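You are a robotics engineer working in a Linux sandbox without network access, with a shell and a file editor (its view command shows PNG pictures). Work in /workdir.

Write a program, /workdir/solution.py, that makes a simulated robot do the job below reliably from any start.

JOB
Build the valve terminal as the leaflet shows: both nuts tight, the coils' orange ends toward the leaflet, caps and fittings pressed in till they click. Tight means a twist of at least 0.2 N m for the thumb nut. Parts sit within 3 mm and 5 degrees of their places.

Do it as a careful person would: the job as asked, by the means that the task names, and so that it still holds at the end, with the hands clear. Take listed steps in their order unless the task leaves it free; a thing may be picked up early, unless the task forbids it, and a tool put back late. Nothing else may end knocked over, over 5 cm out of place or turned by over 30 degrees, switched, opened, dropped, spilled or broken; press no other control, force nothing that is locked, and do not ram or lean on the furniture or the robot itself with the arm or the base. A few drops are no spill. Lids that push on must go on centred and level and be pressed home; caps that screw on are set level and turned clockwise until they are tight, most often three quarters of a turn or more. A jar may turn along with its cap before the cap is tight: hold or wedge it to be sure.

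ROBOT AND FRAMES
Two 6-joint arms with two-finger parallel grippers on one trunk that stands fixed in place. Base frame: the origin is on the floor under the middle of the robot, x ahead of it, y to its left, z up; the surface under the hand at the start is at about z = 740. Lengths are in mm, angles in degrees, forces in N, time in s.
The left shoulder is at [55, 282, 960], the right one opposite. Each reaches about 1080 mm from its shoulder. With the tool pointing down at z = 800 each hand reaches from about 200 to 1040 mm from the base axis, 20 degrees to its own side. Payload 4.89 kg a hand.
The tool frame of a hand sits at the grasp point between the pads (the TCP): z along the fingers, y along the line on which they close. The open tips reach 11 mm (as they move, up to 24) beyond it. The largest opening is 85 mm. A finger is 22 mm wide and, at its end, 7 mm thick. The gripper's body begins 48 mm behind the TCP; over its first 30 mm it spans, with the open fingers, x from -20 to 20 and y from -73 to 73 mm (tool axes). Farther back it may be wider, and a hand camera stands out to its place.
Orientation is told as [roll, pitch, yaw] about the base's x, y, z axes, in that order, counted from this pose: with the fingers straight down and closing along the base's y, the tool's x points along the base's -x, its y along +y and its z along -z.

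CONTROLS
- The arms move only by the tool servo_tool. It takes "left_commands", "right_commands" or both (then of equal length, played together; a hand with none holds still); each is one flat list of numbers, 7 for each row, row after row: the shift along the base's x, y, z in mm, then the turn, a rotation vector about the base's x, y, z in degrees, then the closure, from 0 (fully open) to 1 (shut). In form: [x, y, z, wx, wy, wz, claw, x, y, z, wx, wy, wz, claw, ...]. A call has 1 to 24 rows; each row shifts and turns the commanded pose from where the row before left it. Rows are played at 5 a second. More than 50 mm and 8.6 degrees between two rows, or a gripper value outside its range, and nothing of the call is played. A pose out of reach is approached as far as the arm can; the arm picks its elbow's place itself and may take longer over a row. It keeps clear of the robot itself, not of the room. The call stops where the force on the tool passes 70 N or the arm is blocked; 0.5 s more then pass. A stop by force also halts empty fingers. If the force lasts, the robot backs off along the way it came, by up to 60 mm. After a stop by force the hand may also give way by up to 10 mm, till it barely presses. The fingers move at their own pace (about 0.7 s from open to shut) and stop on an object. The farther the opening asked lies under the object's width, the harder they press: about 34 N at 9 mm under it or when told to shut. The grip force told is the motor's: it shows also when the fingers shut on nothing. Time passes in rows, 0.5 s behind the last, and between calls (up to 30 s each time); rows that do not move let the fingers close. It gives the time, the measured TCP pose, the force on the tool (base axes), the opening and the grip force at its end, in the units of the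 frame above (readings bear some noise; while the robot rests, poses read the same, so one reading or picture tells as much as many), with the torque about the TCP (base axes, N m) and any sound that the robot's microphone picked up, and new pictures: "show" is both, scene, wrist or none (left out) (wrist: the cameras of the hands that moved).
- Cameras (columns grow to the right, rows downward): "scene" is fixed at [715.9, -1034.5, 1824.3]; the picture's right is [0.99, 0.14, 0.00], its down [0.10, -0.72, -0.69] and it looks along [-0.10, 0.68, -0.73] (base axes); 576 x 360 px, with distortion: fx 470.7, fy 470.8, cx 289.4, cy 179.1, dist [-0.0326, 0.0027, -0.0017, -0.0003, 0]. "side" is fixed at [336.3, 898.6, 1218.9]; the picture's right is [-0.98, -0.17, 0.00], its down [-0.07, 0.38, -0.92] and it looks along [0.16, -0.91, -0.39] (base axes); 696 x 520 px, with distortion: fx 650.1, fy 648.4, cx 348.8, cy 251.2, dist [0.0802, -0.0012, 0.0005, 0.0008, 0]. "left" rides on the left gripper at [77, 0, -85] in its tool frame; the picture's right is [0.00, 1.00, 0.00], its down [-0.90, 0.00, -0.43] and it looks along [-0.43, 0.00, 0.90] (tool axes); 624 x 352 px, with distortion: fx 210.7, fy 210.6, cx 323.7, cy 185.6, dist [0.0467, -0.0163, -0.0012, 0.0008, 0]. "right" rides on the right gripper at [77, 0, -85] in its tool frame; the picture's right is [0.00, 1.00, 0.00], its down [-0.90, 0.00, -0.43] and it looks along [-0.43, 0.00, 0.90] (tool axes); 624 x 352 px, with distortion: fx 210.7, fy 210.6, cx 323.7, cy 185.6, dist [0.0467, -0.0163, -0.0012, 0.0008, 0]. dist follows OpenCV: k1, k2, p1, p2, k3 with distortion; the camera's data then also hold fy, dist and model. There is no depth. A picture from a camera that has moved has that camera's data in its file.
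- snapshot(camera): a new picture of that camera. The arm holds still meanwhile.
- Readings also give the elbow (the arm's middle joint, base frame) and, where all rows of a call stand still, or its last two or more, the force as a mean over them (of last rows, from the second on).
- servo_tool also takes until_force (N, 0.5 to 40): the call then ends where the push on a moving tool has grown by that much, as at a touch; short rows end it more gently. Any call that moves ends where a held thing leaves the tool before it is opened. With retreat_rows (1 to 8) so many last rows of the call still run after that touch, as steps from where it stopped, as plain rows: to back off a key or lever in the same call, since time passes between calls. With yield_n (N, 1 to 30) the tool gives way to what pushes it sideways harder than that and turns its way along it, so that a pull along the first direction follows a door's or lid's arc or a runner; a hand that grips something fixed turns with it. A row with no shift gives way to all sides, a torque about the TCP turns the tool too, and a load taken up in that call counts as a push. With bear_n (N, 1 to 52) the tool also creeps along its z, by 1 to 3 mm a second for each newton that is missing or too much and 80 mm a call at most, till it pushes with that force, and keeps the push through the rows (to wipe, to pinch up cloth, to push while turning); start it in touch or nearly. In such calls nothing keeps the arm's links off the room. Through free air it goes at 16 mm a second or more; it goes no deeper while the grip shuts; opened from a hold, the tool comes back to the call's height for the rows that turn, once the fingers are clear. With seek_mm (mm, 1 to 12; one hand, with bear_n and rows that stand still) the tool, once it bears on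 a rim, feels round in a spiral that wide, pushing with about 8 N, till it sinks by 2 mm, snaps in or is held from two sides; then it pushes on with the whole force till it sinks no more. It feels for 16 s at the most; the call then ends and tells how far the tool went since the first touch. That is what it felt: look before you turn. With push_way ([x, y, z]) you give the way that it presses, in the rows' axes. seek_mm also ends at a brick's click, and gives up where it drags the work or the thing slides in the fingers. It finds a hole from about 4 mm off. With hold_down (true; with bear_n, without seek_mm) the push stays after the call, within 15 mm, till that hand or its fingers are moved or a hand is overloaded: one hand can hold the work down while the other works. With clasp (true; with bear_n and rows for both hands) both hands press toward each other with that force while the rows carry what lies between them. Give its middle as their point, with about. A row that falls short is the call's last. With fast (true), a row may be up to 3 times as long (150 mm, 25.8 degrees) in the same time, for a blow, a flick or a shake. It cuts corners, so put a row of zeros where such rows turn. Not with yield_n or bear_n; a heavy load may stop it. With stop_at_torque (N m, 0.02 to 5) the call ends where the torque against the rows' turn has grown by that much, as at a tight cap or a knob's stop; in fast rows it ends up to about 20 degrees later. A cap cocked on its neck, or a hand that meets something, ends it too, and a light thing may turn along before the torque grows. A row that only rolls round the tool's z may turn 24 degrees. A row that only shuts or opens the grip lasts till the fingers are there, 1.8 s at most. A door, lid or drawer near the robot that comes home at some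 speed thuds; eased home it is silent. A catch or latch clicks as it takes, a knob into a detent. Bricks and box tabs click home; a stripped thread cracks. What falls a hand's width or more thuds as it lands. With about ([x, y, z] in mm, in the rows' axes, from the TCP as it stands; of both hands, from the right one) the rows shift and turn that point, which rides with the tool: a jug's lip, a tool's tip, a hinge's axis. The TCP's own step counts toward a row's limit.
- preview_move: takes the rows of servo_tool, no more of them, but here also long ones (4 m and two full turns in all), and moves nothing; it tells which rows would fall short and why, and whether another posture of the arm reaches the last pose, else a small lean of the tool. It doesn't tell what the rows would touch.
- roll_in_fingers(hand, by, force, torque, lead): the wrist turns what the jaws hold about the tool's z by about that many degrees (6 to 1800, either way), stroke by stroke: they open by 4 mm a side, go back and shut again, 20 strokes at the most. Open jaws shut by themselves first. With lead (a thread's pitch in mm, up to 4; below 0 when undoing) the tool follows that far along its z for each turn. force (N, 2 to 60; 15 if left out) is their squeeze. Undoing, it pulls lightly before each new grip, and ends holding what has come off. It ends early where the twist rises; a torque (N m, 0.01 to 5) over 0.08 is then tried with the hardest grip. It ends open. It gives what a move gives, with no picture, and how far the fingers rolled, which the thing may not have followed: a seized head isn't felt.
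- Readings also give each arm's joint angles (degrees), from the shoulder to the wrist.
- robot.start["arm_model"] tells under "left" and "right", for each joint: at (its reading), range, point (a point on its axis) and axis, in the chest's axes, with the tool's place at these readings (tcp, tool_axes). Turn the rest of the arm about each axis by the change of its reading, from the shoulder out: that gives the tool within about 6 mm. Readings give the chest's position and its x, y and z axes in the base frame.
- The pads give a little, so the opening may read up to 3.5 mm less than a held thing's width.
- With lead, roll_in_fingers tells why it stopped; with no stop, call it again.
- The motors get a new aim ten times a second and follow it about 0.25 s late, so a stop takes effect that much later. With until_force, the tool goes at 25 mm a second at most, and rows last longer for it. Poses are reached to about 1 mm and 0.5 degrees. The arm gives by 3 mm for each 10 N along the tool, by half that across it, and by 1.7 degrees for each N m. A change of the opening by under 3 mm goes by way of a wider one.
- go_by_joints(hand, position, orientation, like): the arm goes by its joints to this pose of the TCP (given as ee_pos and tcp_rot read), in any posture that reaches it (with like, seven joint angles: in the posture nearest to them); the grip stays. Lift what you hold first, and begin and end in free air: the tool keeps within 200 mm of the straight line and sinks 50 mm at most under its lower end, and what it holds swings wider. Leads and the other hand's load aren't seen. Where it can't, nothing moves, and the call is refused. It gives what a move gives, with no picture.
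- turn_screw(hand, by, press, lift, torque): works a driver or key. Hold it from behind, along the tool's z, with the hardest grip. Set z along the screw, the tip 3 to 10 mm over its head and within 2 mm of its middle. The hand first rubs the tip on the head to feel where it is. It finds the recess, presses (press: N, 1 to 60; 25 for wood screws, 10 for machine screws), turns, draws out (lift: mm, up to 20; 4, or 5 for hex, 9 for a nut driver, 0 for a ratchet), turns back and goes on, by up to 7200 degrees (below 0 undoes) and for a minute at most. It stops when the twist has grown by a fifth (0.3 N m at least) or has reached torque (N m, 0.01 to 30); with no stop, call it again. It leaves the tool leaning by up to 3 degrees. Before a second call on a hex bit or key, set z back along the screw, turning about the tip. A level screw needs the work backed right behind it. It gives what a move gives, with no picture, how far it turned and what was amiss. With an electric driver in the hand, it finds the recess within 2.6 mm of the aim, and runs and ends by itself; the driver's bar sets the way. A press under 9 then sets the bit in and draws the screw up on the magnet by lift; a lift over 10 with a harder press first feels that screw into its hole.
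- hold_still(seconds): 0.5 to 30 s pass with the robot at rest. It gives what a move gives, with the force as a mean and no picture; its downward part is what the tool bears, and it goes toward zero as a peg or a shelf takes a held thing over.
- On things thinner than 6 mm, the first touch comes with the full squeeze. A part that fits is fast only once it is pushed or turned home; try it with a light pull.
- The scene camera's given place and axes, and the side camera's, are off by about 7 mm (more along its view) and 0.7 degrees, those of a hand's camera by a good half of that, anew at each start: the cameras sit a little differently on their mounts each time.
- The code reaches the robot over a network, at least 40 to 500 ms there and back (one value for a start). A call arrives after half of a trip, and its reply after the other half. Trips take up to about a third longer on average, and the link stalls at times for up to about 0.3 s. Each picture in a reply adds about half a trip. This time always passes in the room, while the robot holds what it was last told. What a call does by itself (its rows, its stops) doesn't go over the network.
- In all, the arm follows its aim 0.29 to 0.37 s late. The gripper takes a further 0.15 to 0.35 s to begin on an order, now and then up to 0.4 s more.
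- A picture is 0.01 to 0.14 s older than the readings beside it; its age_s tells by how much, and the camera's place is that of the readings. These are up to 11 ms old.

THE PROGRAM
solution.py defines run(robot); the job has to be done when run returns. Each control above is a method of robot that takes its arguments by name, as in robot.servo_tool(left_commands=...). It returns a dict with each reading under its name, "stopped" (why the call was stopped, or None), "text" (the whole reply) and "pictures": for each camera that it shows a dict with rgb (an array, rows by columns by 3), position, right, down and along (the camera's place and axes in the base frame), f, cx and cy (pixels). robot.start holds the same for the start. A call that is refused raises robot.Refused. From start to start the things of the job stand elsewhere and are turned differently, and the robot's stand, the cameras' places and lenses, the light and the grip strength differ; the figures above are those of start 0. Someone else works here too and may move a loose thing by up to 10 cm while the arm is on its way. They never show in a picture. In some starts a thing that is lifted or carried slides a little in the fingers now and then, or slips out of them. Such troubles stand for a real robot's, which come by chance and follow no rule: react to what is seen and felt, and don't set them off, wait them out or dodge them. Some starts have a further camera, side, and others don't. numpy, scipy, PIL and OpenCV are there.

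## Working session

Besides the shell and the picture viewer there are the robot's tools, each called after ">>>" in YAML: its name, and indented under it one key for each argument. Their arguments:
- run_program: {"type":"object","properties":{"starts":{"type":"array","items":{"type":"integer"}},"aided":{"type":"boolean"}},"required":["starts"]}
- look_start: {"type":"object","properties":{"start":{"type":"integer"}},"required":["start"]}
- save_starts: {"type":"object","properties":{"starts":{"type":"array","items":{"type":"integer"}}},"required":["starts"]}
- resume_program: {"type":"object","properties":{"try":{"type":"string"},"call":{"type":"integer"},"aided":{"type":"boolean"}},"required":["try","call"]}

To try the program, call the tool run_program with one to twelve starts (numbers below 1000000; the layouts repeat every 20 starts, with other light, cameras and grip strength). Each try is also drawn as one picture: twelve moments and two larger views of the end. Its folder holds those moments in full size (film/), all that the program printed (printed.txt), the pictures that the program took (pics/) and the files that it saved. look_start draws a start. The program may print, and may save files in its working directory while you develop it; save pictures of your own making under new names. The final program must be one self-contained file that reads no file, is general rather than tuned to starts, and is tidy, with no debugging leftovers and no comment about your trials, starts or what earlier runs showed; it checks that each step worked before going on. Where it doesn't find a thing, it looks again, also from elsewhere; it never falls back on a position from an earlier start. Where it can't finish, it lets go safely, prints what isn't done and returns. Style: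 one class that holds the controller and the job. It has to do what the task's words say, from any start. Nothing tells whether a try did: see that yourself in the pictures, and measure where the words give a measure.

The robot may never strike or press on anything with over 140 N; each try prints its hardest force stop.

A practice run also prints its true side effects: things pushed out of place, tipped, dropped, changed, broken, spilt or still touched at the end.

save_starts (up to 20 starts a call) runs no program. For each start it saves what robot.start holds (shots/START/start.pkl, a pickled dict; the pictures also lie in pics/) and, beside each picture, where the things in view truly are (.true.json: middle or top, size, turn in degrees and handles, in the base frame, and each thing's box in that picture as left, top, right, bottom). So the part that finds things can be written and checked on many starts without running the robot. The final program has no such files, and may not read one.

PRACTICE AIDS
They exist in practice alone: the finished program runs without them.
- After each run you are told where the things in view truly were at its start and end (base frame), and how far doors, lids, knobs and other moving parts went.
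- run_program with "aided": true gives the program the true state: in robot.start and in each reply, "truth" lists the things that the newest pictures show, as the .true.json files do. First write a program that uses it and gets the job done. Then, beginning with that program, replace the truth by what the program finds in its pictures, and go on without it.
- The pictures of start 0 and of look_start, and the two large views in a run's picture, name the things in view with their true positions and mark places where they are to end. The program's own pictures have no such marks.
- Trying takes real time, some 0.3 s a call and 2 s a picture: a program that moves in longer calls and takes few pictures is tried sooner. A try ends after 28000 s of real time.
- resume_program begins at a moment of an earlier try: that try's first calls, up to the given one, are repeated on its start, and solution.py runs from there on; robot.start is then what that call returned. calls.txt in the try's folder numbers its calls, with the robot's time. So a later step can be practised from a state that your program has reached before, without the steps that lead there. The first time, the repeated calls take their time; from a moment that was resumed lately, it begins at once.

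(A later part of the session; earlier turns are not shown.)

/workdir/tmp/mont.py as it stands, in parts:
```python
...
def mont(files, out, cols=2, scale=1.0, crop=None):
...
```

View /workdir/tmp/a.png

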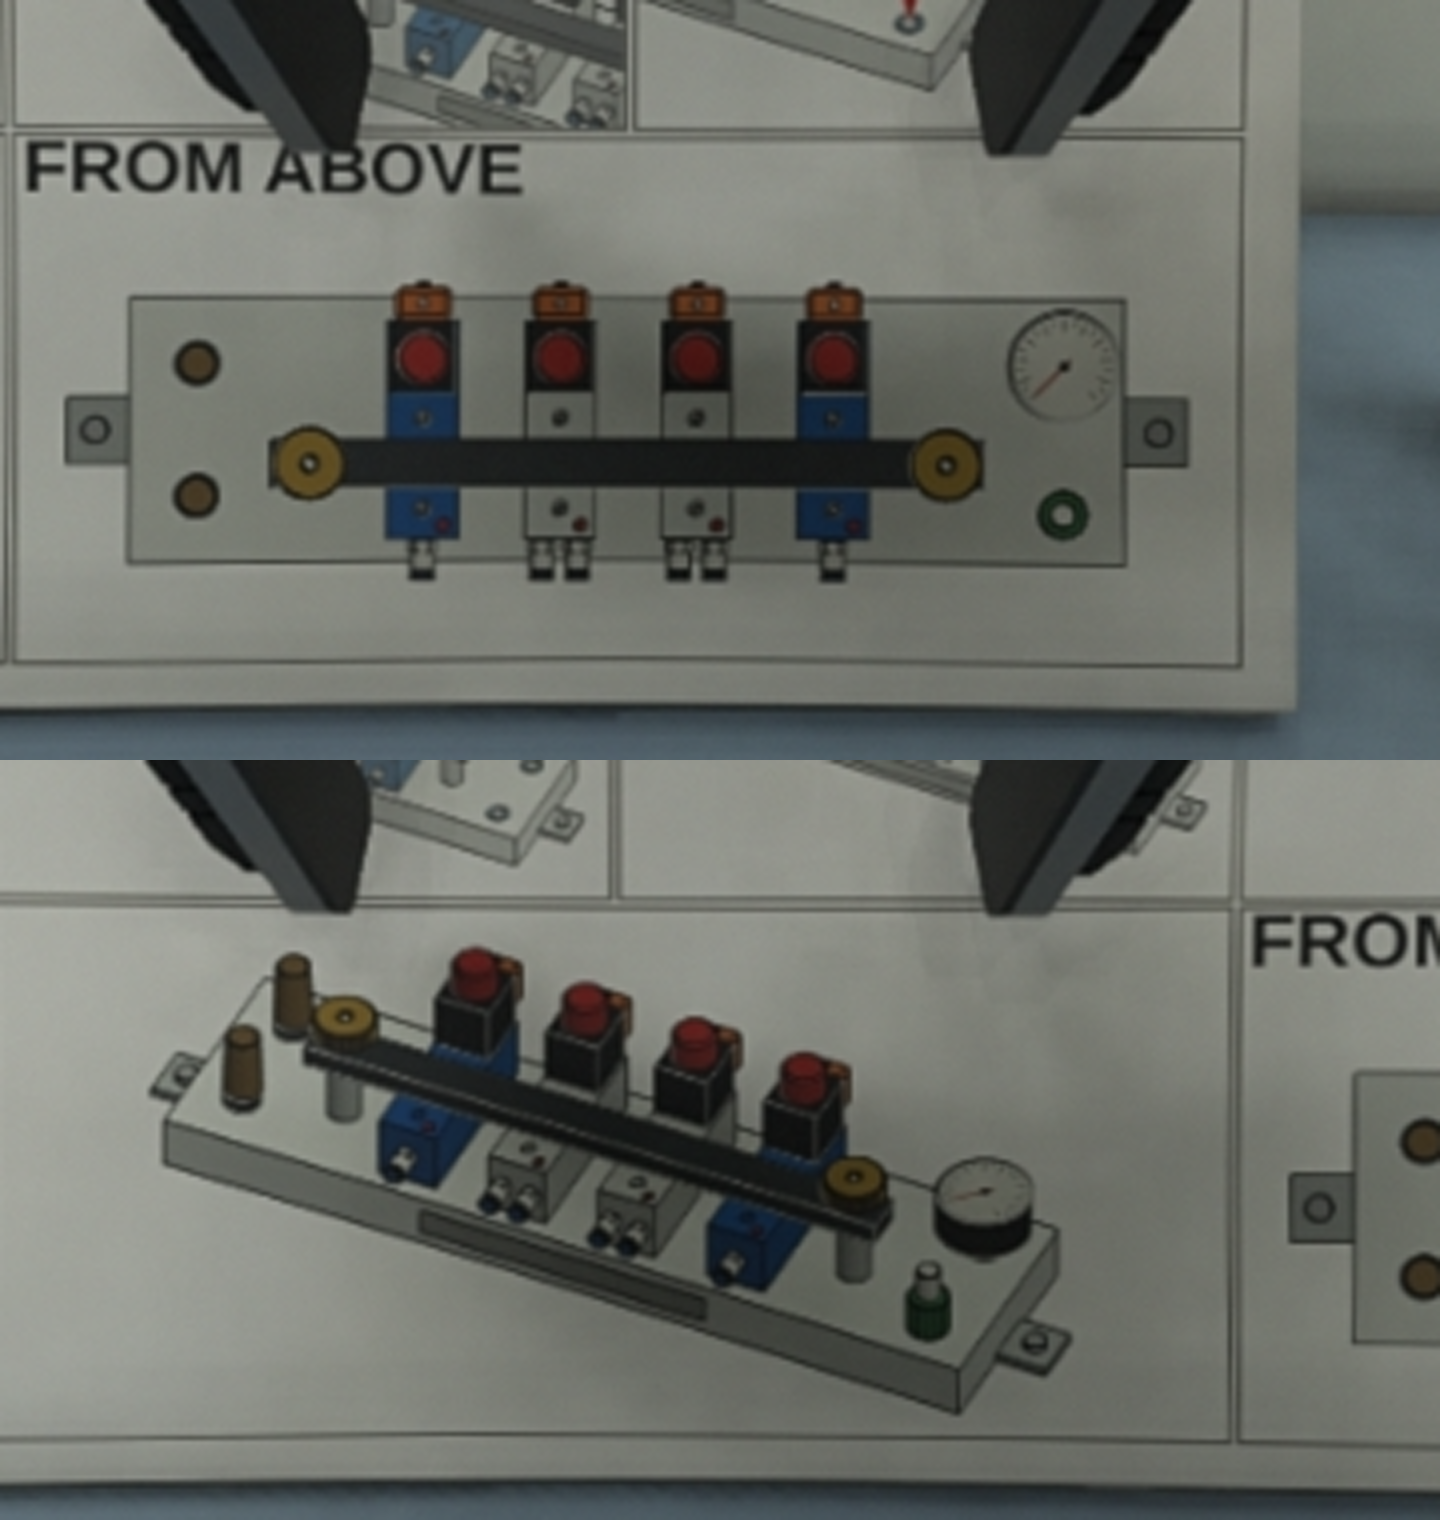

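```bash
cd /workdir
cat > dev/vis.py <<'E'
import numpy as np, cv2, pickle
from types import SimpleNamespace as NS
from scipy.spatial.transform import Rotation as Rot

def frame(p=(0, 0, 0), R=None):
    T = np.eye(4); T[:3, 3] = p
    if R is not None: T[:3, :3] = R
    return T
def turn(*v): return Rot.from_rotvec(v, degrees=True).as_matrix()
def apply(T, P): return np.asarray(P) @ T[:3, :3].T + T[:3, 3]
def twist(v): return frame(v[:3], turn(*v[3:]))
inv = np.linalg.inv
def box(paint, x0, x1, y0, y1, z0, z1):
    ring = np.array([[x0, y0], [x1, y0], [x1, y1], [x0, y1]], float)
    return paint, np.c_[ring, [z0] * 4], np.c_[ring, [z1] * 4]
def rod(paint, r, z0, z1, at=(0, 0), top=None, along_x=False, n=20):
    a = np.arange(n) * 2 * np.pi / n
    c = np.c_[np.cos(a), np.sin(a)] * (1 + (3.3 / n ** 2 if n > 8 else 0))
    lo, hi = np.c_[c * r + at, [z0] * n], np.c_[c * (top or r) + at, [z1] * n]
    return (paint, lo[:, [2, 0, 1]], hi[:, [2, 0, 1]]) if along_x else (paint, lo, hi)
def model(solids):
    V, N, D, E, EF, ES, first = [], [], [], [], [], [], []
    nv = nf = 0
    for s, (_, lo, hi) in enumerate(solids):
        n = len(lo); i = np.arange(n); j = (i + 1) % n
        up = np.cross(lo[1] - lo[0], lo[2] - lo[1])
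        nn = np.vstack([np.cross(lo[j] - lo, hi - lo), -up, up]); nn /= np.linalg.norm(nn, axis=1)[:, None]
        V += [lo, hi]; N.append(nn); D.append((nn * np.vstack([lo, lo[0], hi[0]])).sum(1))
        E.append(np.vstack([np.c_[i, j], np.c_[i, j] + n, np.c_[j, j + n]]) + nv)
        EF.append(np.vstack([np.c_[i, [n] * n], np.c_[i, [n + 1] * n], np.c_[i, j]]) + nf)
        ES += [s] * 3 * n; first.append(nf); nv += 2 * n; nf += n + 2
    m = NS(V=np.vstack(V), N=np.vstack(N), D=np.concatenate(D), E=np.vstack(E), EF=np.vstack(EF), ES=np.array(ES), first=np.array(first), paint=[s[0] for s in solids])
    m.sharp = (m.N[m.EF[:, 0]] * m.N[m.EF[:, 1]]).sum(1) < 0.4
    m.flat = np.array([np.linalg.norm(s[2][0] - s[1][0]) < 0.3 for s in solids])
    m.mid = np.array([(s[1].mean(0) + s[2].mean(0)) / 2 for s in solids])
    return m
def cast(m, T, o, d):
    o = (o - T[:3, 3]) @ T[:3, :3]
    den = (d @ (T[:3, :3] @ m.N.T)).astype(np.float32)
    with np.errstate(divide='ignore', invalid='ignore'):
        t = (m.D - m.N @ o).astype(np.float32) / den
    t0 = np.maximum.reduceat(np.where(den < 0, t, -np.inf), m.first, axis=1)
    t1 = np.minimum.reduceat(np.where(den >= 0, t, np.inf), m.first, axis=1)
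    return np.where((t0 < t1) & (t0 > 0), t0, np.inf)
def make_view(pic, fix=None):
    told = frame(pic['position'], Rot.from_matrix(np.c_[pic['right'], pic['down'], pic['along']]).as_matrix())
    v = NS(rgb=pic['rgb'], img=cv2.GaussianBlur(pic['rgb'].astype(np.float32), (0, 0), 0.5), told=told, T=told if fix is None else told @ fix, f=np.array([pic['f'], pic['fy']]), c=np.array([pic['cx'], pic['cy']]), dist=np.array(pic['dist'], float))
    return v
def project(v, P, T=None):
    T = v.T if T is None else T
    c = (P - T[:3, 3]) @ T[:3, :3]
    z = np.maximum(c[..., 2], 1e-3)
    x, y = c[..., 0] / z, c[..., 1] / z
    k1, k2, p1, p2, k3 = v.dist
    r2 = np.minimum(x * x + y * y, 3.6)
    k = 1 + r2 * (k1 + r2 * (k2 + r2 * k3))
    return np.stack([x * k + 2 * p1 * x * y + p2 * (r2 + 2 * x * x), y * k + p1 * (r2 + 2 * y * y) + 2 * p2 * x * y], -1) * v.f + v.c
def rays(v, px):
    K = np.array([[v.f[0], 0, v.c[0]], [0, v.f[1], v.c[1]], [0, 0, 1]])
    u = cv2.undistortPointsIter(np.asarray(px, float).reshape(-1, 1, 2), K, v.dist, None, None, (3, 20, 1e-7))[:, 0]
    d = np.c_[u, np.ones(len(u))] @ v.T[:3, :3].T
    return d / np.linalg.norm(d, axis=1)[:, None]
def sample(img, px):
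    px = np.clip(px, -1e4, 1e4).astype(np.float32)
    return cv2.remap(img, px[..., 0], px[..., 1], cv2.INTER_LINEAR, borderMode=cv2.BORDER_REPLICATE)
def outline(v, m, T, others=(), gap=2.0, skip=()):
    o = v.T[:3, 3]
    front = (m.N @ ((o - T[:3, 3]) @ T[:3, :3]) > m.D)[m.EF]
    n3 = np.bincount(m.ES)[m.ES] // 3
    pos = np.arange(len(m.ES)) - np.searchsorted(m.ES, m.ES)
    use = (front[:, 0] != front[:, 1]) | (front.all(1) & m.sharp)
    use = np.where(m.flat[m.ES], (pos // n3 == 1) & front[:, 1], use) & ~np.isin(np.array(m.paint)[m.ES], skip)
    e = np.flatnonzero(use)
    W = apply(T, m.V); uv = project(v, W)
    L = np.minimum(np.linalg.norm(uv[m.E[e, 0]] - uv[m.E[e, 1]], axis=1), 700)
    cum = np.r_[0, np.cumsum(L)]
    s = np.arange(gap / 2, cum[-1], gap); k = np.searchsorted(cum, s, 'right') - 1
    fr = (s - cum[k]) / L[k]; e = e[k]
    A, B = W[m.E[e, 0]], W[m.E[e, 1]]
    P = A + (B - A) * fr[:, None]
    px = project(v, P); tg = project(v, P + (B - A) * 1e-3) - px
    tg /= np.linalg.norm(tg, axis=1)[:, None] + 1e-12
    nr = np.c_[tg[:, 1], -tg[:, 0]]
    nr *= np.sign(((px - project(v, apply(T, m.mid[m.ES[e]]))) * nr).sum(1) + 1e-9)[:, None]
    h, w = v.rgb.shape[:2]
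    ok = (px[:, 0] > 4) & (px[:, 0] < w - 5) & (px[:, 1] > 4) & (px[:, 1] < h - 5)
    d = P - o; dist = np.linalg.norm(d, axis=1); d /= dist[:, None]
    t = cast(m, T, o, d); t[np.arange(len(e)), m.ES[e]] = np.inf; t[:, m.flat] = np.inf
    ok &= t.min(1) > dist - 0.3
    for m2, T2 in others: ok &= cast(m2, T2, o, d).min(1) > dist - 0.3
    return NS(e=e[ok], fr=fr[ok], P=P[ok], px=px[ok], n=nr[ok], s=m.ES[e[ok]], rim=(front[e, 0] != front[e, 1])[ok] | m.flat[m.ES[e[ok]]])
def measure(v, o, reach, sign=None):
    t = np.arange(-reach - 1, reach + 1.01, 0.5)
    prof = sample(v.img, o.px[:, None] + o.n[:, None] * t[None, :, None])
    g = prof[:, 2:] - prof[:, :-2]; t = t[1:-1]
    g = np.linalg.norm(g, axis=2) if sign is None else np.where(sign[:, None] == 0, np.linalg.norm(g, axis=2), g.sum(2) * sign[:, None] * 0.58)
    peak = (g[:, 1:-1] >= g[:, :-2]) & (g[:, 1:-1] > g[:, 2:])
    k = np.argmax(np.where(peak, g[:, 1:-1] * np.exp(-0.5 * (t[1:-1] / (0.7 * reach)) ** 2), 0), 1) + 1
    i = np.arange(len(k)); a, b, c = g[i, k - 1], g[i, k], g[i, k + 1]
    off = t[k] + 0.25 * np.clip((a - c) / np.minimum(a - 2 * b + c, -1e-6), -1, 1)
    return off, np.where(peak[i, k - 1], np.clip(b, 0, None) ** 2 / (b * b + 64), 0)
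def draw(v, outs, scale=3, crop=None, col=(0, 255, 0)):
    im = cv2.resize(v.rgb[:, :, ::-1], None, fx=scale, fy=scale, interpolation=cv2.INTER_CUBIC)
    for o in outs:
        for p in ((o.px + .5) * scale - .5):
            x, y = int(round(p[0])), int(round(p[1])); im[y, x] = col
            if scale > 4: im[y:y + 2, x:x + 2] = col
    if crop is not None: im = im[max(0, int(crop[1] * scale)):int(crop[3] * scale), max(0, int(crop[0] * scale)):int(crop[2] * scale)]
    return im
def tool_of(read, h):
    return frame(read[h + '_ee_pos'], Rot.from_euler('xyz', read[h + '_tcp_rot'], degrees=True).as_matrix() @ np.diag([-1., 1, -1]))
def hand_mask(w):
    h = w / 2; e = 11 + np.sqrt(57.5 ** 2 - (h - 5.7) ** 2) - 44
    S = [box('black', -22, 22, -42, 42, -140, -46)]
    for s in (1, -1):
        ys = sorted([s * (h - .5), s * (h + 10)]); S.append(box('black', -13, 13, *ys, e - 40, e + 2))
        ys = sorted([s * (h - 6), s * (h + 34)]); S.append(box('black', -22, 22, *ys, -90, e - 33))
    return model(S)
E
cat > dev/cal0.py <<'E'
import sys, glob; sys.path.insert(0, 'dev'); sys.path.insert(0, 'tmp')
from vis import *; from mont import mont
par = dict(L=181., W=48., gx0=-39., gx1=39., gw=13., pitch=50., d1=-12., d2=18., d3=31., dr=4., rx1=24., rx2=-24., rx3=24., rx4=-30., ry=157., ry2=158., rr=7.5, gz=0.5)
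def build(p):
    S = [box('metal', -p['W'], p['W'], -p['L'], p['L'], -25, 0)]
    for k in range(4):
        y = (k - 1.5) * p['pitch']
        S.append(box('gasket', p['gx0'], p['gx1'], y - p['gw'], y + p['gw'], p['gz'] - .1, p['gz']))
        for d in ('d1', 'd2', 'd3'): S.append(rod('disc', p['dr'], p['gz'], p['gz'] + .1, (p[d], y), n=16))
        for x in (5, -28): S.append(rod('pin', 3.5, 0, 14, (x, y), n=8))
    for x, y in ((p['rx1'], p['ry']), (p['rx2'], p['ry']), (p['rx3'], -p['ry2']), (p['rx4'], -p['ry2'])):
        S.append(rod('ring', p['rr'], 0, .1, (x, y), n=16))
    for y in (116, -116): S += [rod('pin', 8, 0, 32, (-12, y), n=8), rod('pin', 4.5, 30, 62, (-12, y), n=8)]
    return model(S)
D = [pickle.load(open(f, 'rb')) for f in sorted(glob.glob('runs/004_start0/v*cal.pkl'))]
V = [make_view(d['pic']) for d in D]; H = [int(d['hand'] == 'left') for d in D]; TT = [tool_of(d['read'], d['hand']) for d in D]
for k in (0, 1, 5, 10, 15): print(np.round((inv(TT[k]) @ V[k].told)[:3], 4).tolist())
fix = [np.eye(4), np.eye(4)]; M = frame([556, -70, 765]); G = hand_mask(85)
sg = dict(metal=0, gasket=1, disc=-1, ring=1)
keys = list(par); intr = np.zeros((2, 8))
base = [(v.f.copy(), v.c.copy(), v.dist.copy()) for v in V]
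def setup(x):
    fx = [fix[h] @ twist(x[6 * h:6 * h + 6]) for h in (0, 1)]
    p = {k: par[k] + x[18 + i] for i, k in enumerate(keys)}
    it = intr + x[18 + len(keys):].reshape(2, 8)
    for v, h, b in zip(V, H, base):
        v.T = v.told @ fx[h]; v.f = b[0] + it[h, :2]; v.c = b[1] + it[h, 2:4]; v.dist = b[2] + np.r_[it[h, 4:] * .01, 0]
    return fx, M @ twist(x[12:18]), p, it
nx = 18 + len(keys) + 16
for itn, reach in enumerate((12, 10, 8, 6, 4, 3, 2, 2, 2, 2, 1.5, 1.5)):
    _, Mx, p, _ = setup(np.zeros(nx)); m = build(p)
    O = [outline(v, m, Mx, [(G, T)], 3, skip=['pin'] + (['disc', 'metal'] if reach > 4 else [])) for v, T in zip(V, TT)]
    Z = [measure(v, o, reach, np.array([sg[m.paint[s]] for s in o.s])) for v, o in zip(V, O)]
    def res(x):
        _, Mx, p, _ = setup(x); W = apply(Mx, build(p).V)
        return np.concatenate([((project(v, W[m.E[o.e, 0]] * (1 - o.fr[:, None]) + W[m.E[o.e, 1]] * o.fr[:, None]) - o.px) * o.n).sum(1) - z[0] for v, o, z in zip(V, O, Z)])
    r0 = res(np.zeros(nx)); J = np.stack([(res(np.eye(nx)[i] * .01) - r0) / .01 for i in range(nx)], 1)
    w0 = np.concatenate([z[1] for z in Z]); x = np.zeros(nx)
    pri = np.r_[[1e-2] * 15, 1e6, 1e6, 1e-2, [1e-1 if reach < 7 else 1e7] * len(keys), [1e8 if itn < 9 else 1e-1] * 16]
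    pri[18 + keys.index('gx0')] = 1e-1
    for _ in range(6):
        r = r0 + J @ x; w = w0 / (1 + (r / (reach * .2)) ** 2)
        x = -np.linalg.solve(J.T @ (J * w[:, None]) + np.diag(pri), J.T @ (w * r0))
    fix, M, par, intr = setup(x); r = r0 + J @ x
    print(reach, 'med %.3f' % np.median(abs(r)), M[:3, 3].round(2), Rot.from_matrix(M[:3, :3]).as_rotvec(degrees=True).round(3))
    if itn in (8, 11):
        print({k: round(float(v), 2) for k, v in par.items()}); print(intr.round(2))
        for f in fix: print(f[:3, 3].round(2), Rot.from_matrix(f[:3, :3]).as_rotvec(degrees=True).round(3))
        print([round(float(np.median(abs(a))), 2) for a in np.split(r, np.cumsum([len(o.e) for o in O])[:-1])])
pickle.dump((fix, M, par, intr), open('tmp/cal0.pkl', 'wb'))
mont([draw(V[k], [O[k]], 3, (80, 30, 540, 290)) for k in (1, 13)], 'tmp/a.png', 1)
E
time python3 dev/cal0.py
```

```text
[[0.0007, -0.9022, -0.4312, 77.1], [1.0, 0.0006, 0.0004, 0.8], [-0.0001, -0.4312, 0.9022, -84.6]]
[[0.0005, -0.902, -0.4317, 76.986], [1.0, 0.0003, 0.0005, 0.765], [-0.0004, -0.4317, 0.902, -84.458]]
[[-0.0004, -0.9025, -0.4307, 76.6533], [1.0, -0.0005, 0.0, -0.7071], [-0.0002, -0.4307, 0.9025, -85.0759]]
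[[0.0005, -0.9023, -0.431, 76.9], [1.0, 0.0004, 0.0001, -0.7], [0.0001, -0.431, 0.9023, -84.8]]
[[0.0006, -0.903, -0.4296, 76.3722], [1.0, 0.0003, 0.0007, 0.4613], [-0.0006, -0.4296, 0.903, -85.0805]]
12 med 2.078 [549.75 -60.8  764.48] [-0.     0.     0.023]
10 med 0.503 [548.6  -59.98 763.38] [-0.    -0.    -0.103]
8 med 0.474 [548.5  -59.95 763.43] [-0.   -0.   -0.03]
6 med 0.399 [548.14 -59.96 763.64] [-0.    -0.    -0.065]
4 med 0.397 [548.14 -59.87 763.67] [-0.    -0.     0.015]
3 med 0.378 [548.17 -59.81 763.7 ] [-0.    -0.     0.042]
2 med 0.343 [548.23 -59.68 763.74] [-0.   -0.    0.07]
2 med 0.340 [548.25 -59.63 763.77] [-0.    -0.     0.078]
2 med 0.342 [548.25 -59.62 763.77] [-0.    -0.     0.076]
{'L': 181.27, 'W': 48.25, 'gx0': -40.09, 'gx1': 39.92, 'gw': 12.84, 'pitch': 50.32, 'd1': -12.69, 'd2': 18.01, 'd3': 31.11, 'dr': 3.57, 'rx1': 24.31, 'rx2': -24.1, 'rx3': 24.15, 'rx4': -30.27, 'ry': 157.49, 'ry2': 159.29, 'rr': 7.34, 'gz': 0.61}
[[-0. -0. -0. -0.  0.  0.  0.  0.]
 [ 0. -0.  0. -0.  0.  0.  0. -0.]]
[-1.6   1.46 -0.07] [ 0.356  0.055 -0.299]
[3.46 1.75 3.43] [ 0.106 -0.106  0.057]
[0.2, 0.2, 0.34, 0.49, 0.24, 0.68, 0.42, 0.26, 0.15, 0.5, 0.26, 0.23, 0.35, 0.17, 1.04, 1.05, 0.66, 0.28, 0.69, 1.02]
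2 med 0.315 [548.23 -59.59 763.75] [-0.    -0.     0.056]
1.5 med 0.310 [548.25 -59.49 763.74] [-0.    -0.001  0.05 ]
1.5 med 0.306 [548.27 -59.43 763.72] [-0.    -0.001  0.065]
{'L': 180.76, 'W': 48.15, 'gx0': -40.01, 'gx1': 39.86, 'gw': 12.84, 'pitch': 50.31, 'd1': -12.64, 'd2': 18.03, 'd3': 31.08, 'dr': 3.56, 'rx1': 24.23, 'rx2': -24.1, 'rx3': 23.92, 'rx4': -30.22, 'ry': 157.14, 'ry2': 159.01, 'rr': 7.32, 'gz': 0.68}
[[-0.22  0.14 -1.87 -0.46  0.09  0.29  0.06 -0.24]
 [ 0.78  1.6   6.45  0.19  1.38 -0.71  0.19  0.97]]
[-2.14  1.28  0.24] [ 0.422 -0.285 -0.298]
[4.66 1.72 2.52] [0.038 1.359 0.18 ]
[0.17, 0.14, 0.26, 0.36, 0.17, 0.44, 0.3, 0.19, 0.12, 0.35, 0.3, 0.19, 0.31, 0.31, 0.85, 1.05, 0.69, 0.26, 0.74, 1.09]
real	0m5.535s
user	0m7.265s
sys	0m0.176s
```

View /workdir/tmp/a.png

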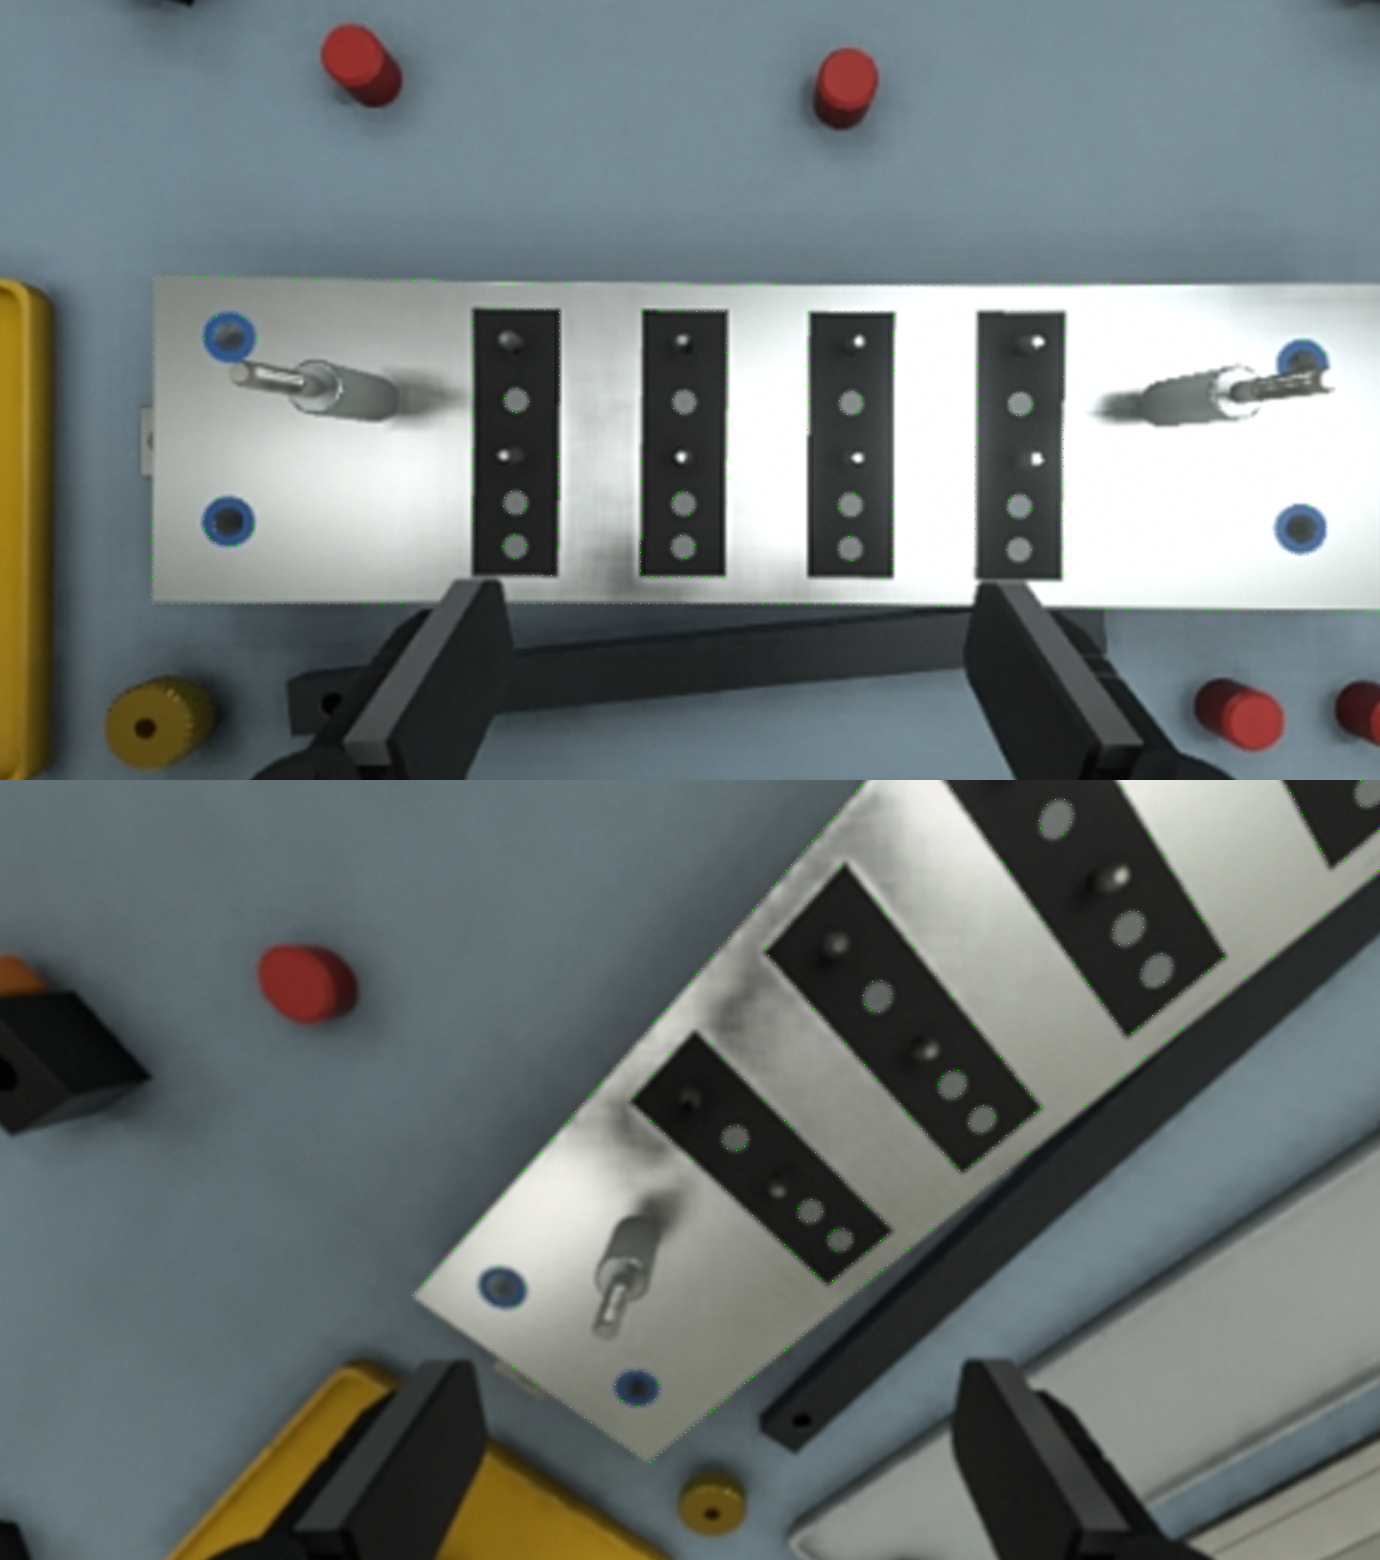

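```bash
cd /workdir; cat > dev/cal1.py <<'E'
import sys, glob; sys.path.insert(0, 'dev'); sys.path.insert(0, 'tmp')
from vis import *; from mont import mont
src=open('dev/cal0.py').read(); exec(src[src.index('par = dict'):src.index('for k in (0, 1, 5')])
fix, M, par, intr = pickle.load(open('tmp/cal0.pkl', 'rb'))
par.update(L=180,W=48,gx0=-40,gx1=40,gw=13,pitch=50,d1=-12.5,d2=18,d3=31,dr=3.5,rx1=24,rx2=-24,rx3=24,rx4=-30,ry=156,ry2=158,rr=7.3,gz=.5)
M=frame([548.25,-59.6,764]); G=hand_mask(85); m=build(par); sg = dict(metal=0, gasket=1, disc=-1, ring=1)
np.set_printoptions(suppress=True,linewidth=200,precision=2)
out=[]
for v,T,h,d in zip(V,TT,H,D):
    v.T=v.told@fix[h]
    for reach in (4,3,2,1.5,1.5):
        o=outline(v,m,M,[(G,T)],2,skip=['pin']); z=measure(v,o,reach,np.array([sg[m.paint[s]] for s in o.s]))
        res=lambda x:((project(v,o.P,v.T@twist(x))-o.px)*o.n).sum(1)-z[0]
        r0=res(np.zeros(6)); J=np.stack([(res(np.eye(6)[i]*.01)-r0)/.01 for i in range(6)],1); x=np.zeros(6)
        for _ in range(6):
            r=r0+J@x; w=z[1]/(1+(r/(reach*.2))**2); x=-np.linalg.solve(J.T@(J*w[:,None]),J.T@(w*r0))
        v.T=v.T@twist(x)
    E=inv(v.told)@v.T; F=inv(T)@v.T
    print(h,d['read'][d['hand']+'_tcp_rot'],'med %.2f'%np.median(abs(r)),'cam:',E[:3,3],Rot.from_matrix(E[:3,:3]).as_rotvec(degrees=True),'base:',v.T[:3,3]-v.told[:3,3],'tool',F[:3,3],'told-nom(base)',v.told[:3,3]-apply(T,[77,0,-85]))
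    out.append((h,T,v.told,v.T,d['read']))
pickle.dump(out,open('tmp/cal1.pkl','wb'))
E
python3 dev/cal1.py
```

```text
0 [0.0, 0.0, 0.0] med 0.17 cam: [-1.68  1.1   1.24] [ 0.25  0.07 -0.21] base: [ 1.52 -1.68 -0.64] tool [ 75.58  -0.88 -83.96] told-nom(base) [-0.1  0.8 -0.4]
0 [0.1, 25.2, 0.2] med 0.20 cam: [-1.9   2.16  0.96] [ 0.55  0.08 -0.24] base: [ 2.17 -1.89 -0.94] tool [ 74.62  -1.13 -84.53] told-nom(base) [-0.22  0.77 -0.5 ]
0 [0.1, -19.9, 0.2] med 0.19 cam: [-1.81  1.49  1.41] [ 0.35  0.03 -0.23] base: [ 2.06 -1.8   0.07] tool [ 74.65  -0.81 -83.89] told-nom(base) [ 0.53  1.   -0.32]
0 [0.1, -0.2, 44.7] med 0.11 cam: [-1.84  1.68  0.25] [ 0.54  0.12 -0.17] base: [ 2.44 -0.17  0.5 ] tool [ 74.52  -1.31 -84.86] told-nom(base) [ 0.24  0.98 -0.63]
0 [-0.1, 10.0, 90.1] med 0.16 cam: [-2.75  1.08  0.7 ] [ 0.4   0.43 -0.16] base: [ 2.75  1.23 -0.38] tool [ 74.61  -2.59 -84.65] told-nom(base) [-0.16  1.07 -0.38]
0 [0.0, 25.0, 135.0] med 0.16 cam: [-0.72  0.56  0.66] [ 0.25  0.05 -0.25] base: [ 0.11  0.9  -0.66] tool [ 75.87  -1.42 -84.72] told-nom(base) [ 0.26  0.74 -0.08]
0 [0.0, -0.1, 90.2] med 0.19 cam: [-2.24  1.52 -0.06] [ 0.51  0.26 -0.21] base: [2.23 1.36 0.71] tool [ 74.3   -2.07 -85.24] told-nom(base) [-0.17  1.35 -0.47]
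0 [20.2, 0.0, 0.2] med 0.16 cam: [-1.39  0.7   0.86] [ 0.12  0.03 -0.26] base: [ 1.01 -1.14 -0.92] tool [ 75.89  -0.53 -83.92] told-nom(base) [ 0.1   1.02 -0.27]
0 [-20.1, -0.2, -45.1] med 0.15 cam: [-2.32  1.84  1.23] [ 0.38  0.14 -0.25] base: [-0.08 -3.17  0.5 ] tool [ 75.37  -1.6  -84.56] told-nom(base) [ 0.06  0.84 -0.35]
0 [0.0, 10.1, -90.1] med 0.14 cam: [-1.72  2.15  0.57] [ 0.39  0.17 -0.2 ] base: [-1.72 -2.23  0.02] tool [ 75.57  -1.63 -84.58] told-nom(base) [ 0.09  0.9  -0.69]
1 [0.0, 0.0, 0.0] med 0.42 cam: [20.42  4.22  3.93] [ 0.57 -0.23  0.13] base: [ 5.49 20.42 -1.73] tool [ 71.41  19.72 -83.07] told-nom(base) [ 0.1 -0.7 -0.2]
1 [-0.2, 24.8, -0.2] med 0.41 cam: [10.8   2.38  3.36] [ 0.25 -0.33  0.09] base: [ 2.44 10.79 -3.36] tool [ 73.45  10.19 -82.48] told-nom(base) [-0.26 -0.62 -0.46]
1 [0.1, -20.0, 0.0] med 0.49 cam: [11.14  1.2   5.86] [ 0.03 -0.01  0.17] base: [ 5.01 11.14 -3.24] tool [ 73.27  10.48 -79.93] told-nom(base) [ 0.23 -0.65 -0.24]
1 [0.0, 0.1, -45.0] med 0.81 cam: [-11.23  -3.31   3.22] [-2.37  5.56  1.34] base: [-9.09 -6.78 -4.34] tool [ 78.36 -11.86 -80.13] told-nom(base) [-0.26 -0.64 -0.53]
1 [0.1, 9.9, -89.9] med 0.57 cam: [12.96 -0.02  3.94] [ 0.02 -0.53  0.14] base: [12.97 -1.01 -3.77] tool [ 74.46  12.62 -81.32] told-nom(base) [-0.34 -0.84 -0.27]
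1 [-0.1, 25.2, -134.8] med 0.87 cam: [  3.    -4.37 -13.93] [-1.84  2.49  0.54] base: [ 5.26  1.02 13.91] tool [ 86.31   3.45 -95.79] told-nom(base) [-0.1  -0.75 -0.2 ]
1 [-0.1, 0.0, -90.3] med 0.58 cam: [11.34  1.72  2.83] [ 0.36 -0.15  0.12] base: [11.33 -2.82 -1.82] tool [ 73.24  11.2  -82.8 ] told-nom(base) [-0.15 -1.   -0.4 ]
1 [20.1, 0.2, -0.1] med 0.42 cam: [13.35 27.43  2.12] [ 7.47 -1.29  2.65] base: [25.71  9.12 13.82] tool [ 51.38  12.58 -95.1 ] told-nom(base) [-0.03 -0.82 -0.09]
1 [-20.0, 0.2, 44.9] med 0.53 cam: [ 8.5  -0.45  1.19] [ 0.29 -0.27  0.08] base: [-5.27  5.41 -4.1 ] tool [ 77.37   7.94 -83.59] told-nom(base) [ 0.07 -0.74  0.06]
1 [-0.1, 10.2, 90.1] med 0.70 cam: [8.57 4.93 3.38] [0.6  0.34 0.13] base: [-8.59  5.62 -1.98] tool [ 71.69   9.04 -83.56] told-nom(base) [-0.46 -0.67 -0.39]
```

```bash
cd /workdir; cat > dev/cal1.py <<'E'
import sys, glob; sys.path.insert(0, 'dev'); sys.path.insert(0, 'tmp')
from vis import *; from mont import mont
src=open('dev/cal0.py').read(); exec(src[src.index('par = dict'):src.index('for k in (0, 1, 5')])
np.set_printoptions(suppress=True,linewidth=200,precision=2)
par.update(L=180,W=48,gx0=-40,gx1=40,gw=12.8,pitch=50,d1=-12.5,d2=18,d3=31,dr=3.5,rx1=24,rx2=-24,rx3=24,rx4=-30,ry=156.5,ry2=158,rr=7.3,gz=.5)
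par0=dict(par); keys=[k for k in par if k not in ('pitch',)]
G=hand_mask(85); sg = dict(metal=0, gasket=1, disc=-1, ring=1)
base = [(v.f.copy(), v.c.copy(), v.dist.copy()) for v in V]
for hand in (0,1):
  for free_intr in (0,1):
    idx=[k for k in range(20) if H[k]==hand]; Vs=[V[k] for k in idx]; Ts=[TT[k] for k in idx]
    fix=twist([-1.6,1.46,0,.356,.055,-.3]) if hand==0 else twist([3.46,1.75,3.43,.1,-.1,.06])
    M=frame([548.25,-59.6,764]); par=dict(par0); intr=np.zeros(8); b=base[idx[0]]
    nx=12+len(keys)+8
    def setup(x):
        fx=fix@twist(x[:6]); p=dict(par); p.update({k:par[k]+x[12+i] for i,k in enumerate(keys)}); it=intr+x[-8:]
        for v in Vs: v.T=v.told@fx; v.f=b[0]+it[:2]; v.c=b[1]+it[2:4]; v.dist=b[2]+np.r_[it[4:]*.01,0]
        return fx,M@twist(x[6:12]),p,it
    for itn,reach in enumerate((5,4,3,2,2,1.5,1.5)):
        _,Mx,p,_=setup(np.zeros(nx)); m=build(p)
        O=[outline(v,m,Mx,[(G,T)],3,skip=['pin']) for v,T in zip(Vs,Ts)]
        Z=[measure(v,o,reach,np.array([sg[m.paint[s]] for s in o.s])) for v,o in zip(Vs,O)]
        def res(x):
            _,Mx,p,_=setup(x); W=apply(Mx,build(p).V)
            return np.concatenate([((project(v, W[m.E[o.e, 0]] * (1 - o.fr[:, None]) + W[m.E[o.e, 1]] * o.fr[:, None]) - o.px) * o.n).sum(1) - z[0] for v, o, z in zip(Vs, O, Z)])
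        r0=res(np.zeros(nx)); J=np.stack([(res(np.eye(nx)[i]*.01)-r0)/.01 for i in range(nx)],1); w0=np.concatenate([z[1] for z in Z]); x=np.zeros(nx)
        pri=np.r_[[1e-2]*12,[1e-1 if reach<4 else 1e7]*len(keys),[1e-1 if free_intr and itn>2 else 1e8]*8]
        for _ in range(6):
            r=r0+J@x; w=w0/(1+(r/(reach*.2))**2); x=-np.linalg.solve(J.T@(J*w[:,None])+np.diag(pri),J.T@(w*r0))
        fix,M,par,intr=setup(x); r=r0+J@x
    print('hand',hand,'med %.3f'%np.median(abs(r)),M[:3,3],Rot.from_matrix(M[:3,:3]).as_rotvec(degrees=True),'fix',fix[:3,3],Rot.from_matrix(fix[:3,:3]).as_rotvec(degrees=True),intr)
    print({k: round(float(v), 2) for k, v in par.items()})
    sp=np.cumsum([len(o.e) for o in O])[:-1]
    if not free_intr:
        pickle.dump((fix,M),open(f'tmp/fix{hand}.pkl','wb'))
        for k,a,j,ww,v in zip(idx,np.split(r,sp),np.split(J,sp),np.split(w,sp),Vs):
            jj=j[:,6:12]; d=-np.linalg.solve(jj.T@(jj*ww[:,None]),jj.T@(ww*a))
            print('   ',k,'med %.2f -> %.2f'%(np.median(abs(a)),np.median(abs(a+jj@d))),'dM',d,D[k]['read'][D[k]['hand']+'_joint angles'])
E
python3 dev/cal1.py
```

```text
hand 0 med 0.148 [548.15 -59.02 763.73] [ 0.03 -0.26  0.04] fix [-1.62  0.91  1.62] [ 0.25  0.15 -0.25] [ 0. -0. -0. -0.  0.  0.  0.  0.]
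{'L': 179.81, 'W': 47.77, 'gx0': -39.76, 'gx1': 39.83, 'gw': 12.78, 'pitch': 50.0, 'd1': -12.43, 'd2': 18.04, 'd3': 31.06, 'dr': 3.51, 'rx1': 24.2, 'rx2': -23.85, 'rx3': 24.06, 'rx4': -29.91, 'ry': 156.17, 'ry2': 158.14, 'rr': 7.35, 'gz': 0.17}
    0 med 0.16 -> 0.15 dM [-0.1  -0.08  0.14  0.02 -0.03  0.02] [24.2, 15.6, 0.0, 103.9, 119.6, 90.0, 24.2]
    1 med 0.14 -> 0.11 dM [-0.11 -0.06 -0.07  0.03  0.03 -0.01] [18.4, 39.5, 0.0, 78.2, 93.6, 82.3, 16.5]
    2 med 0.21 -> 0.19 dM [-0.09 -0.01  0.12  0.03 -0.04  0.03] [27.5, 22.6, 0.0, 119.7, 160.2, 98.9, 25.9]
    3 med 0.12 -> 0.10 dM [ 0.1   0.07 -0.05  0.07 -0.   -0.  ] [13.5, 20.4, 0.0, 111.9, 132.5, 89.8, -31.2]
    4 med 0.10 -> 0.09 dM [-0.03  0.02 -0.   -0.03  0.07 -0.02] [33.8, 36.2, 0.0, 85.0, 115.6, 98.4, -55.9]
    5 med 0.14 -> 0.09 dM [ 0.19  0.    0.14  0.07  0.18 -0.03] [35.0, 25.8, 0.0, 104.6, 135.0, 114.6, -100.9]
    6 med 0.21 -> 0.14 dM [-0.09  0.26 -0.29  0.07 -0.03 -0.03] [20.9, 22.7, 0.0, 103.3, 126.0, 89.9, -69.3]
    7 med 0.18 -> 0.13 dM [-0.07 -0.14  0.06  0.02  0.12  0.02] [4.9, 19.4, 0.0, 118.3, 139.4, 69.9, 5.1]
    8 med 0.15 -> 0.10 dM [ 0.2   0.02 -0.02 -0.05  0.11  0.03] [30.6, 43.3, 0.0, 71.1, 94.9, 95.0, 76.6]
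    9 med 0.10 -> 0.09 dM [ 0.07 -0.02 -0.04 -0.05  0.15 -0.01] [18.3, 21.7, 0.0, 106.4, 131.3, 80.4, 108.6]
hand 0 med 0.141 [548.16 -59.02 763.7 ] [ 0.01 -0.24  0.04] fix [-1.7   0.87  1.54] [ 0.36  0.33 -0.25] [ 0.07  0.18  0.53 -0.47 -0.06  0.18 -0.03  0.15]
{'L': 179.79, 'W': 47.77, 'gx0': -39.78, 'gx1': 39.83, 'gw': 12.78, 'pitch': 50.0, 'd1': -12.46, 'd2': 18.03, 'd3': 31.04, 'dr': 3.5, 'rx1': 24.15, 'rx2': -23.89, 'rx3': 24.05, 'rx4': -29.91, 'ry': 156.16, 'ry2': 158.16, 'rr': 7.34, 'gz': 0.21}
hand 1 med 0.145 [547.83 -60.74 764.08] [ 0.03 -0.28 -0.05] fix [3.13 1.21 4.66] [ 0.03 -0.21  0.18] [ 0. -0. -0. -0.  0.  0.  0.  0.]
{'L': 179.74, 'W': 47.81, 'gx0': -39.54, 'gx1': 39.63, 'gw': 12.67, 'pitch': 50.0, 'd1': -12.4, 'd2': 18.04, 'd3': 31.02, 'dr': 3.59, 'rx1': 24.04, 'rx2': -23.91, 'rx3': 24.03, 'rx4': -29.93, 'ry': 156.06, 'ry2': 158.08, 'rr': 7.21, 'gz': 0.16}
    10 med 0.17 -> 0.16 dM [-0.04 -0.15  0.1   0.01 -0.    0.01] [35.9, 27.6, 0.0, 86.7, 114.3, 90.0, 35.9]
    11 med 0.14 -> 0.13 dM [-0.02  0.07 -0.11 -0.01  0.09 -0.02] [28.3, 49.9, 0.0, 59.9, 87.6, 78.5, 25.9]
    12 med 0.21 -> 0.18 dM [-0.08  0.01  0.16  0.02 -0.03  0.02] [39.8, 32.4, 0.0, 101.8, 149.9, 102.7, 38.1]
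    13 med 0.12 -> 0.11 dM [ 0.06  0.06 -0.12  0.    0.05 -0.02] [39.3, 43.7, 0.0, 72.4, 116.0, 90.0, -5.7]
    14 med 0.19 -> 0.14 dM [-0.09 -0.01 -0.06 -0.13  0.14 -0.01] [30.7, 33.2, 0.0, 90.5, 118.6, 98.6, -58.8]
    15 med 0.11 -> 0.10 dM [ 0.01  0.07  0.01 -0.11  0.19 -0.  ] [44.8, 38.0, 0.0, 82.8, 120.7, 115.2, -90.0]
    16 med 0.12 -> 0.10 dM [ 0.14 -0.07 -0.2  -0.04  0.18 -0.02] [32.4, 33.1, 0.0, 86.7, 119.7, 90.0, -57.9]
    17 med 0.19 -> 0.14 dM [-0.08 -0.13  0.08  0.01  0.07  0.02] [44.1, 53.6, 0.0, 53.3, 92.4, 104.2, 45.8]
    18 med 0.13 -> 0.11 dM [-0.    0.03  0.15  0.06 -0.07  0.05] [26.1, 25.5, 0.0, 115.2, 159.6, 83.4, 72.2]
    19 med 0.11 -> 0.10 dM [-0.01 -0.04 -0.05  0.07  0.05 -0.02] [30.2, 31.6, 0.0, 91.2, 128.1, 81.3, 120.7]
hand 1 med 0.136 [547.83 -60.76 764.1 ] [ 0.04 -0.29 -0.07] fix [2.9  1.14 4.96] [ 0.07 -0.32  0.19] [-0.28 -0.34 -0.65 -0.23 -0.06 -0.    0.01 -0.05]
{'L': 179.82, 'W': 47.81, 'gx0': -39.55, 'gx1': 39.63, 'gw': 12.67, 'pitch': 50.0, 'd1': -12.4, 'd2': 18.05, 'd3': 31.03, 'dr': 3.58, 'rx1': 24.0, 'rx2': -23.92, 'rx3': 24.04, 'rx4': -29.92, 'ry': 156.09, 'ry2': 158.15, 'rr': 7.22, 'gz': 0.15}
```

```bash
cd /workdir
python3 - <<'E'
import sys,json; sys.path.insert(0,'dev')
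from vis import *
fix,M=pickle.load(open('tmp/fix0.pkl','rb'))
def ld(k):
    p=json.load(open(f'runs/003_start0/pics/{k:03d}_right.json')); p['rgb']=cv2.imread(f'runs/003_start0/pics/{k:03d}_right.png')[:,:,::-1].copy(); return make_view(p,fix)
a,b=ld(16),ld(8)
def tri(obs):
    A=np.zeros((3,3));c=np.zeros(3)
    for v,p in obs:
        d=rays(v,[p])[0]; Q=np.eye(3)-np.outer(d,d); A+=Q; c+=Q@v.T[:3,3]
    return np.linalg.solve(A,c)-[0,.9,-.4]
print(tri([(a,(377.5,255)),(b,(122,132))]),tri([(a,(287.5,260.5)),(b,(36,136))]),tri([(a,(359,194)),(b,(90,73))]))
E
```

```text
[ 859.71338961 -347.23480733  784.57641473] [ 867.51031947 -438.05622852  783.425051  ] [ 817.67373005 -362.08882197  747.17425259]
```

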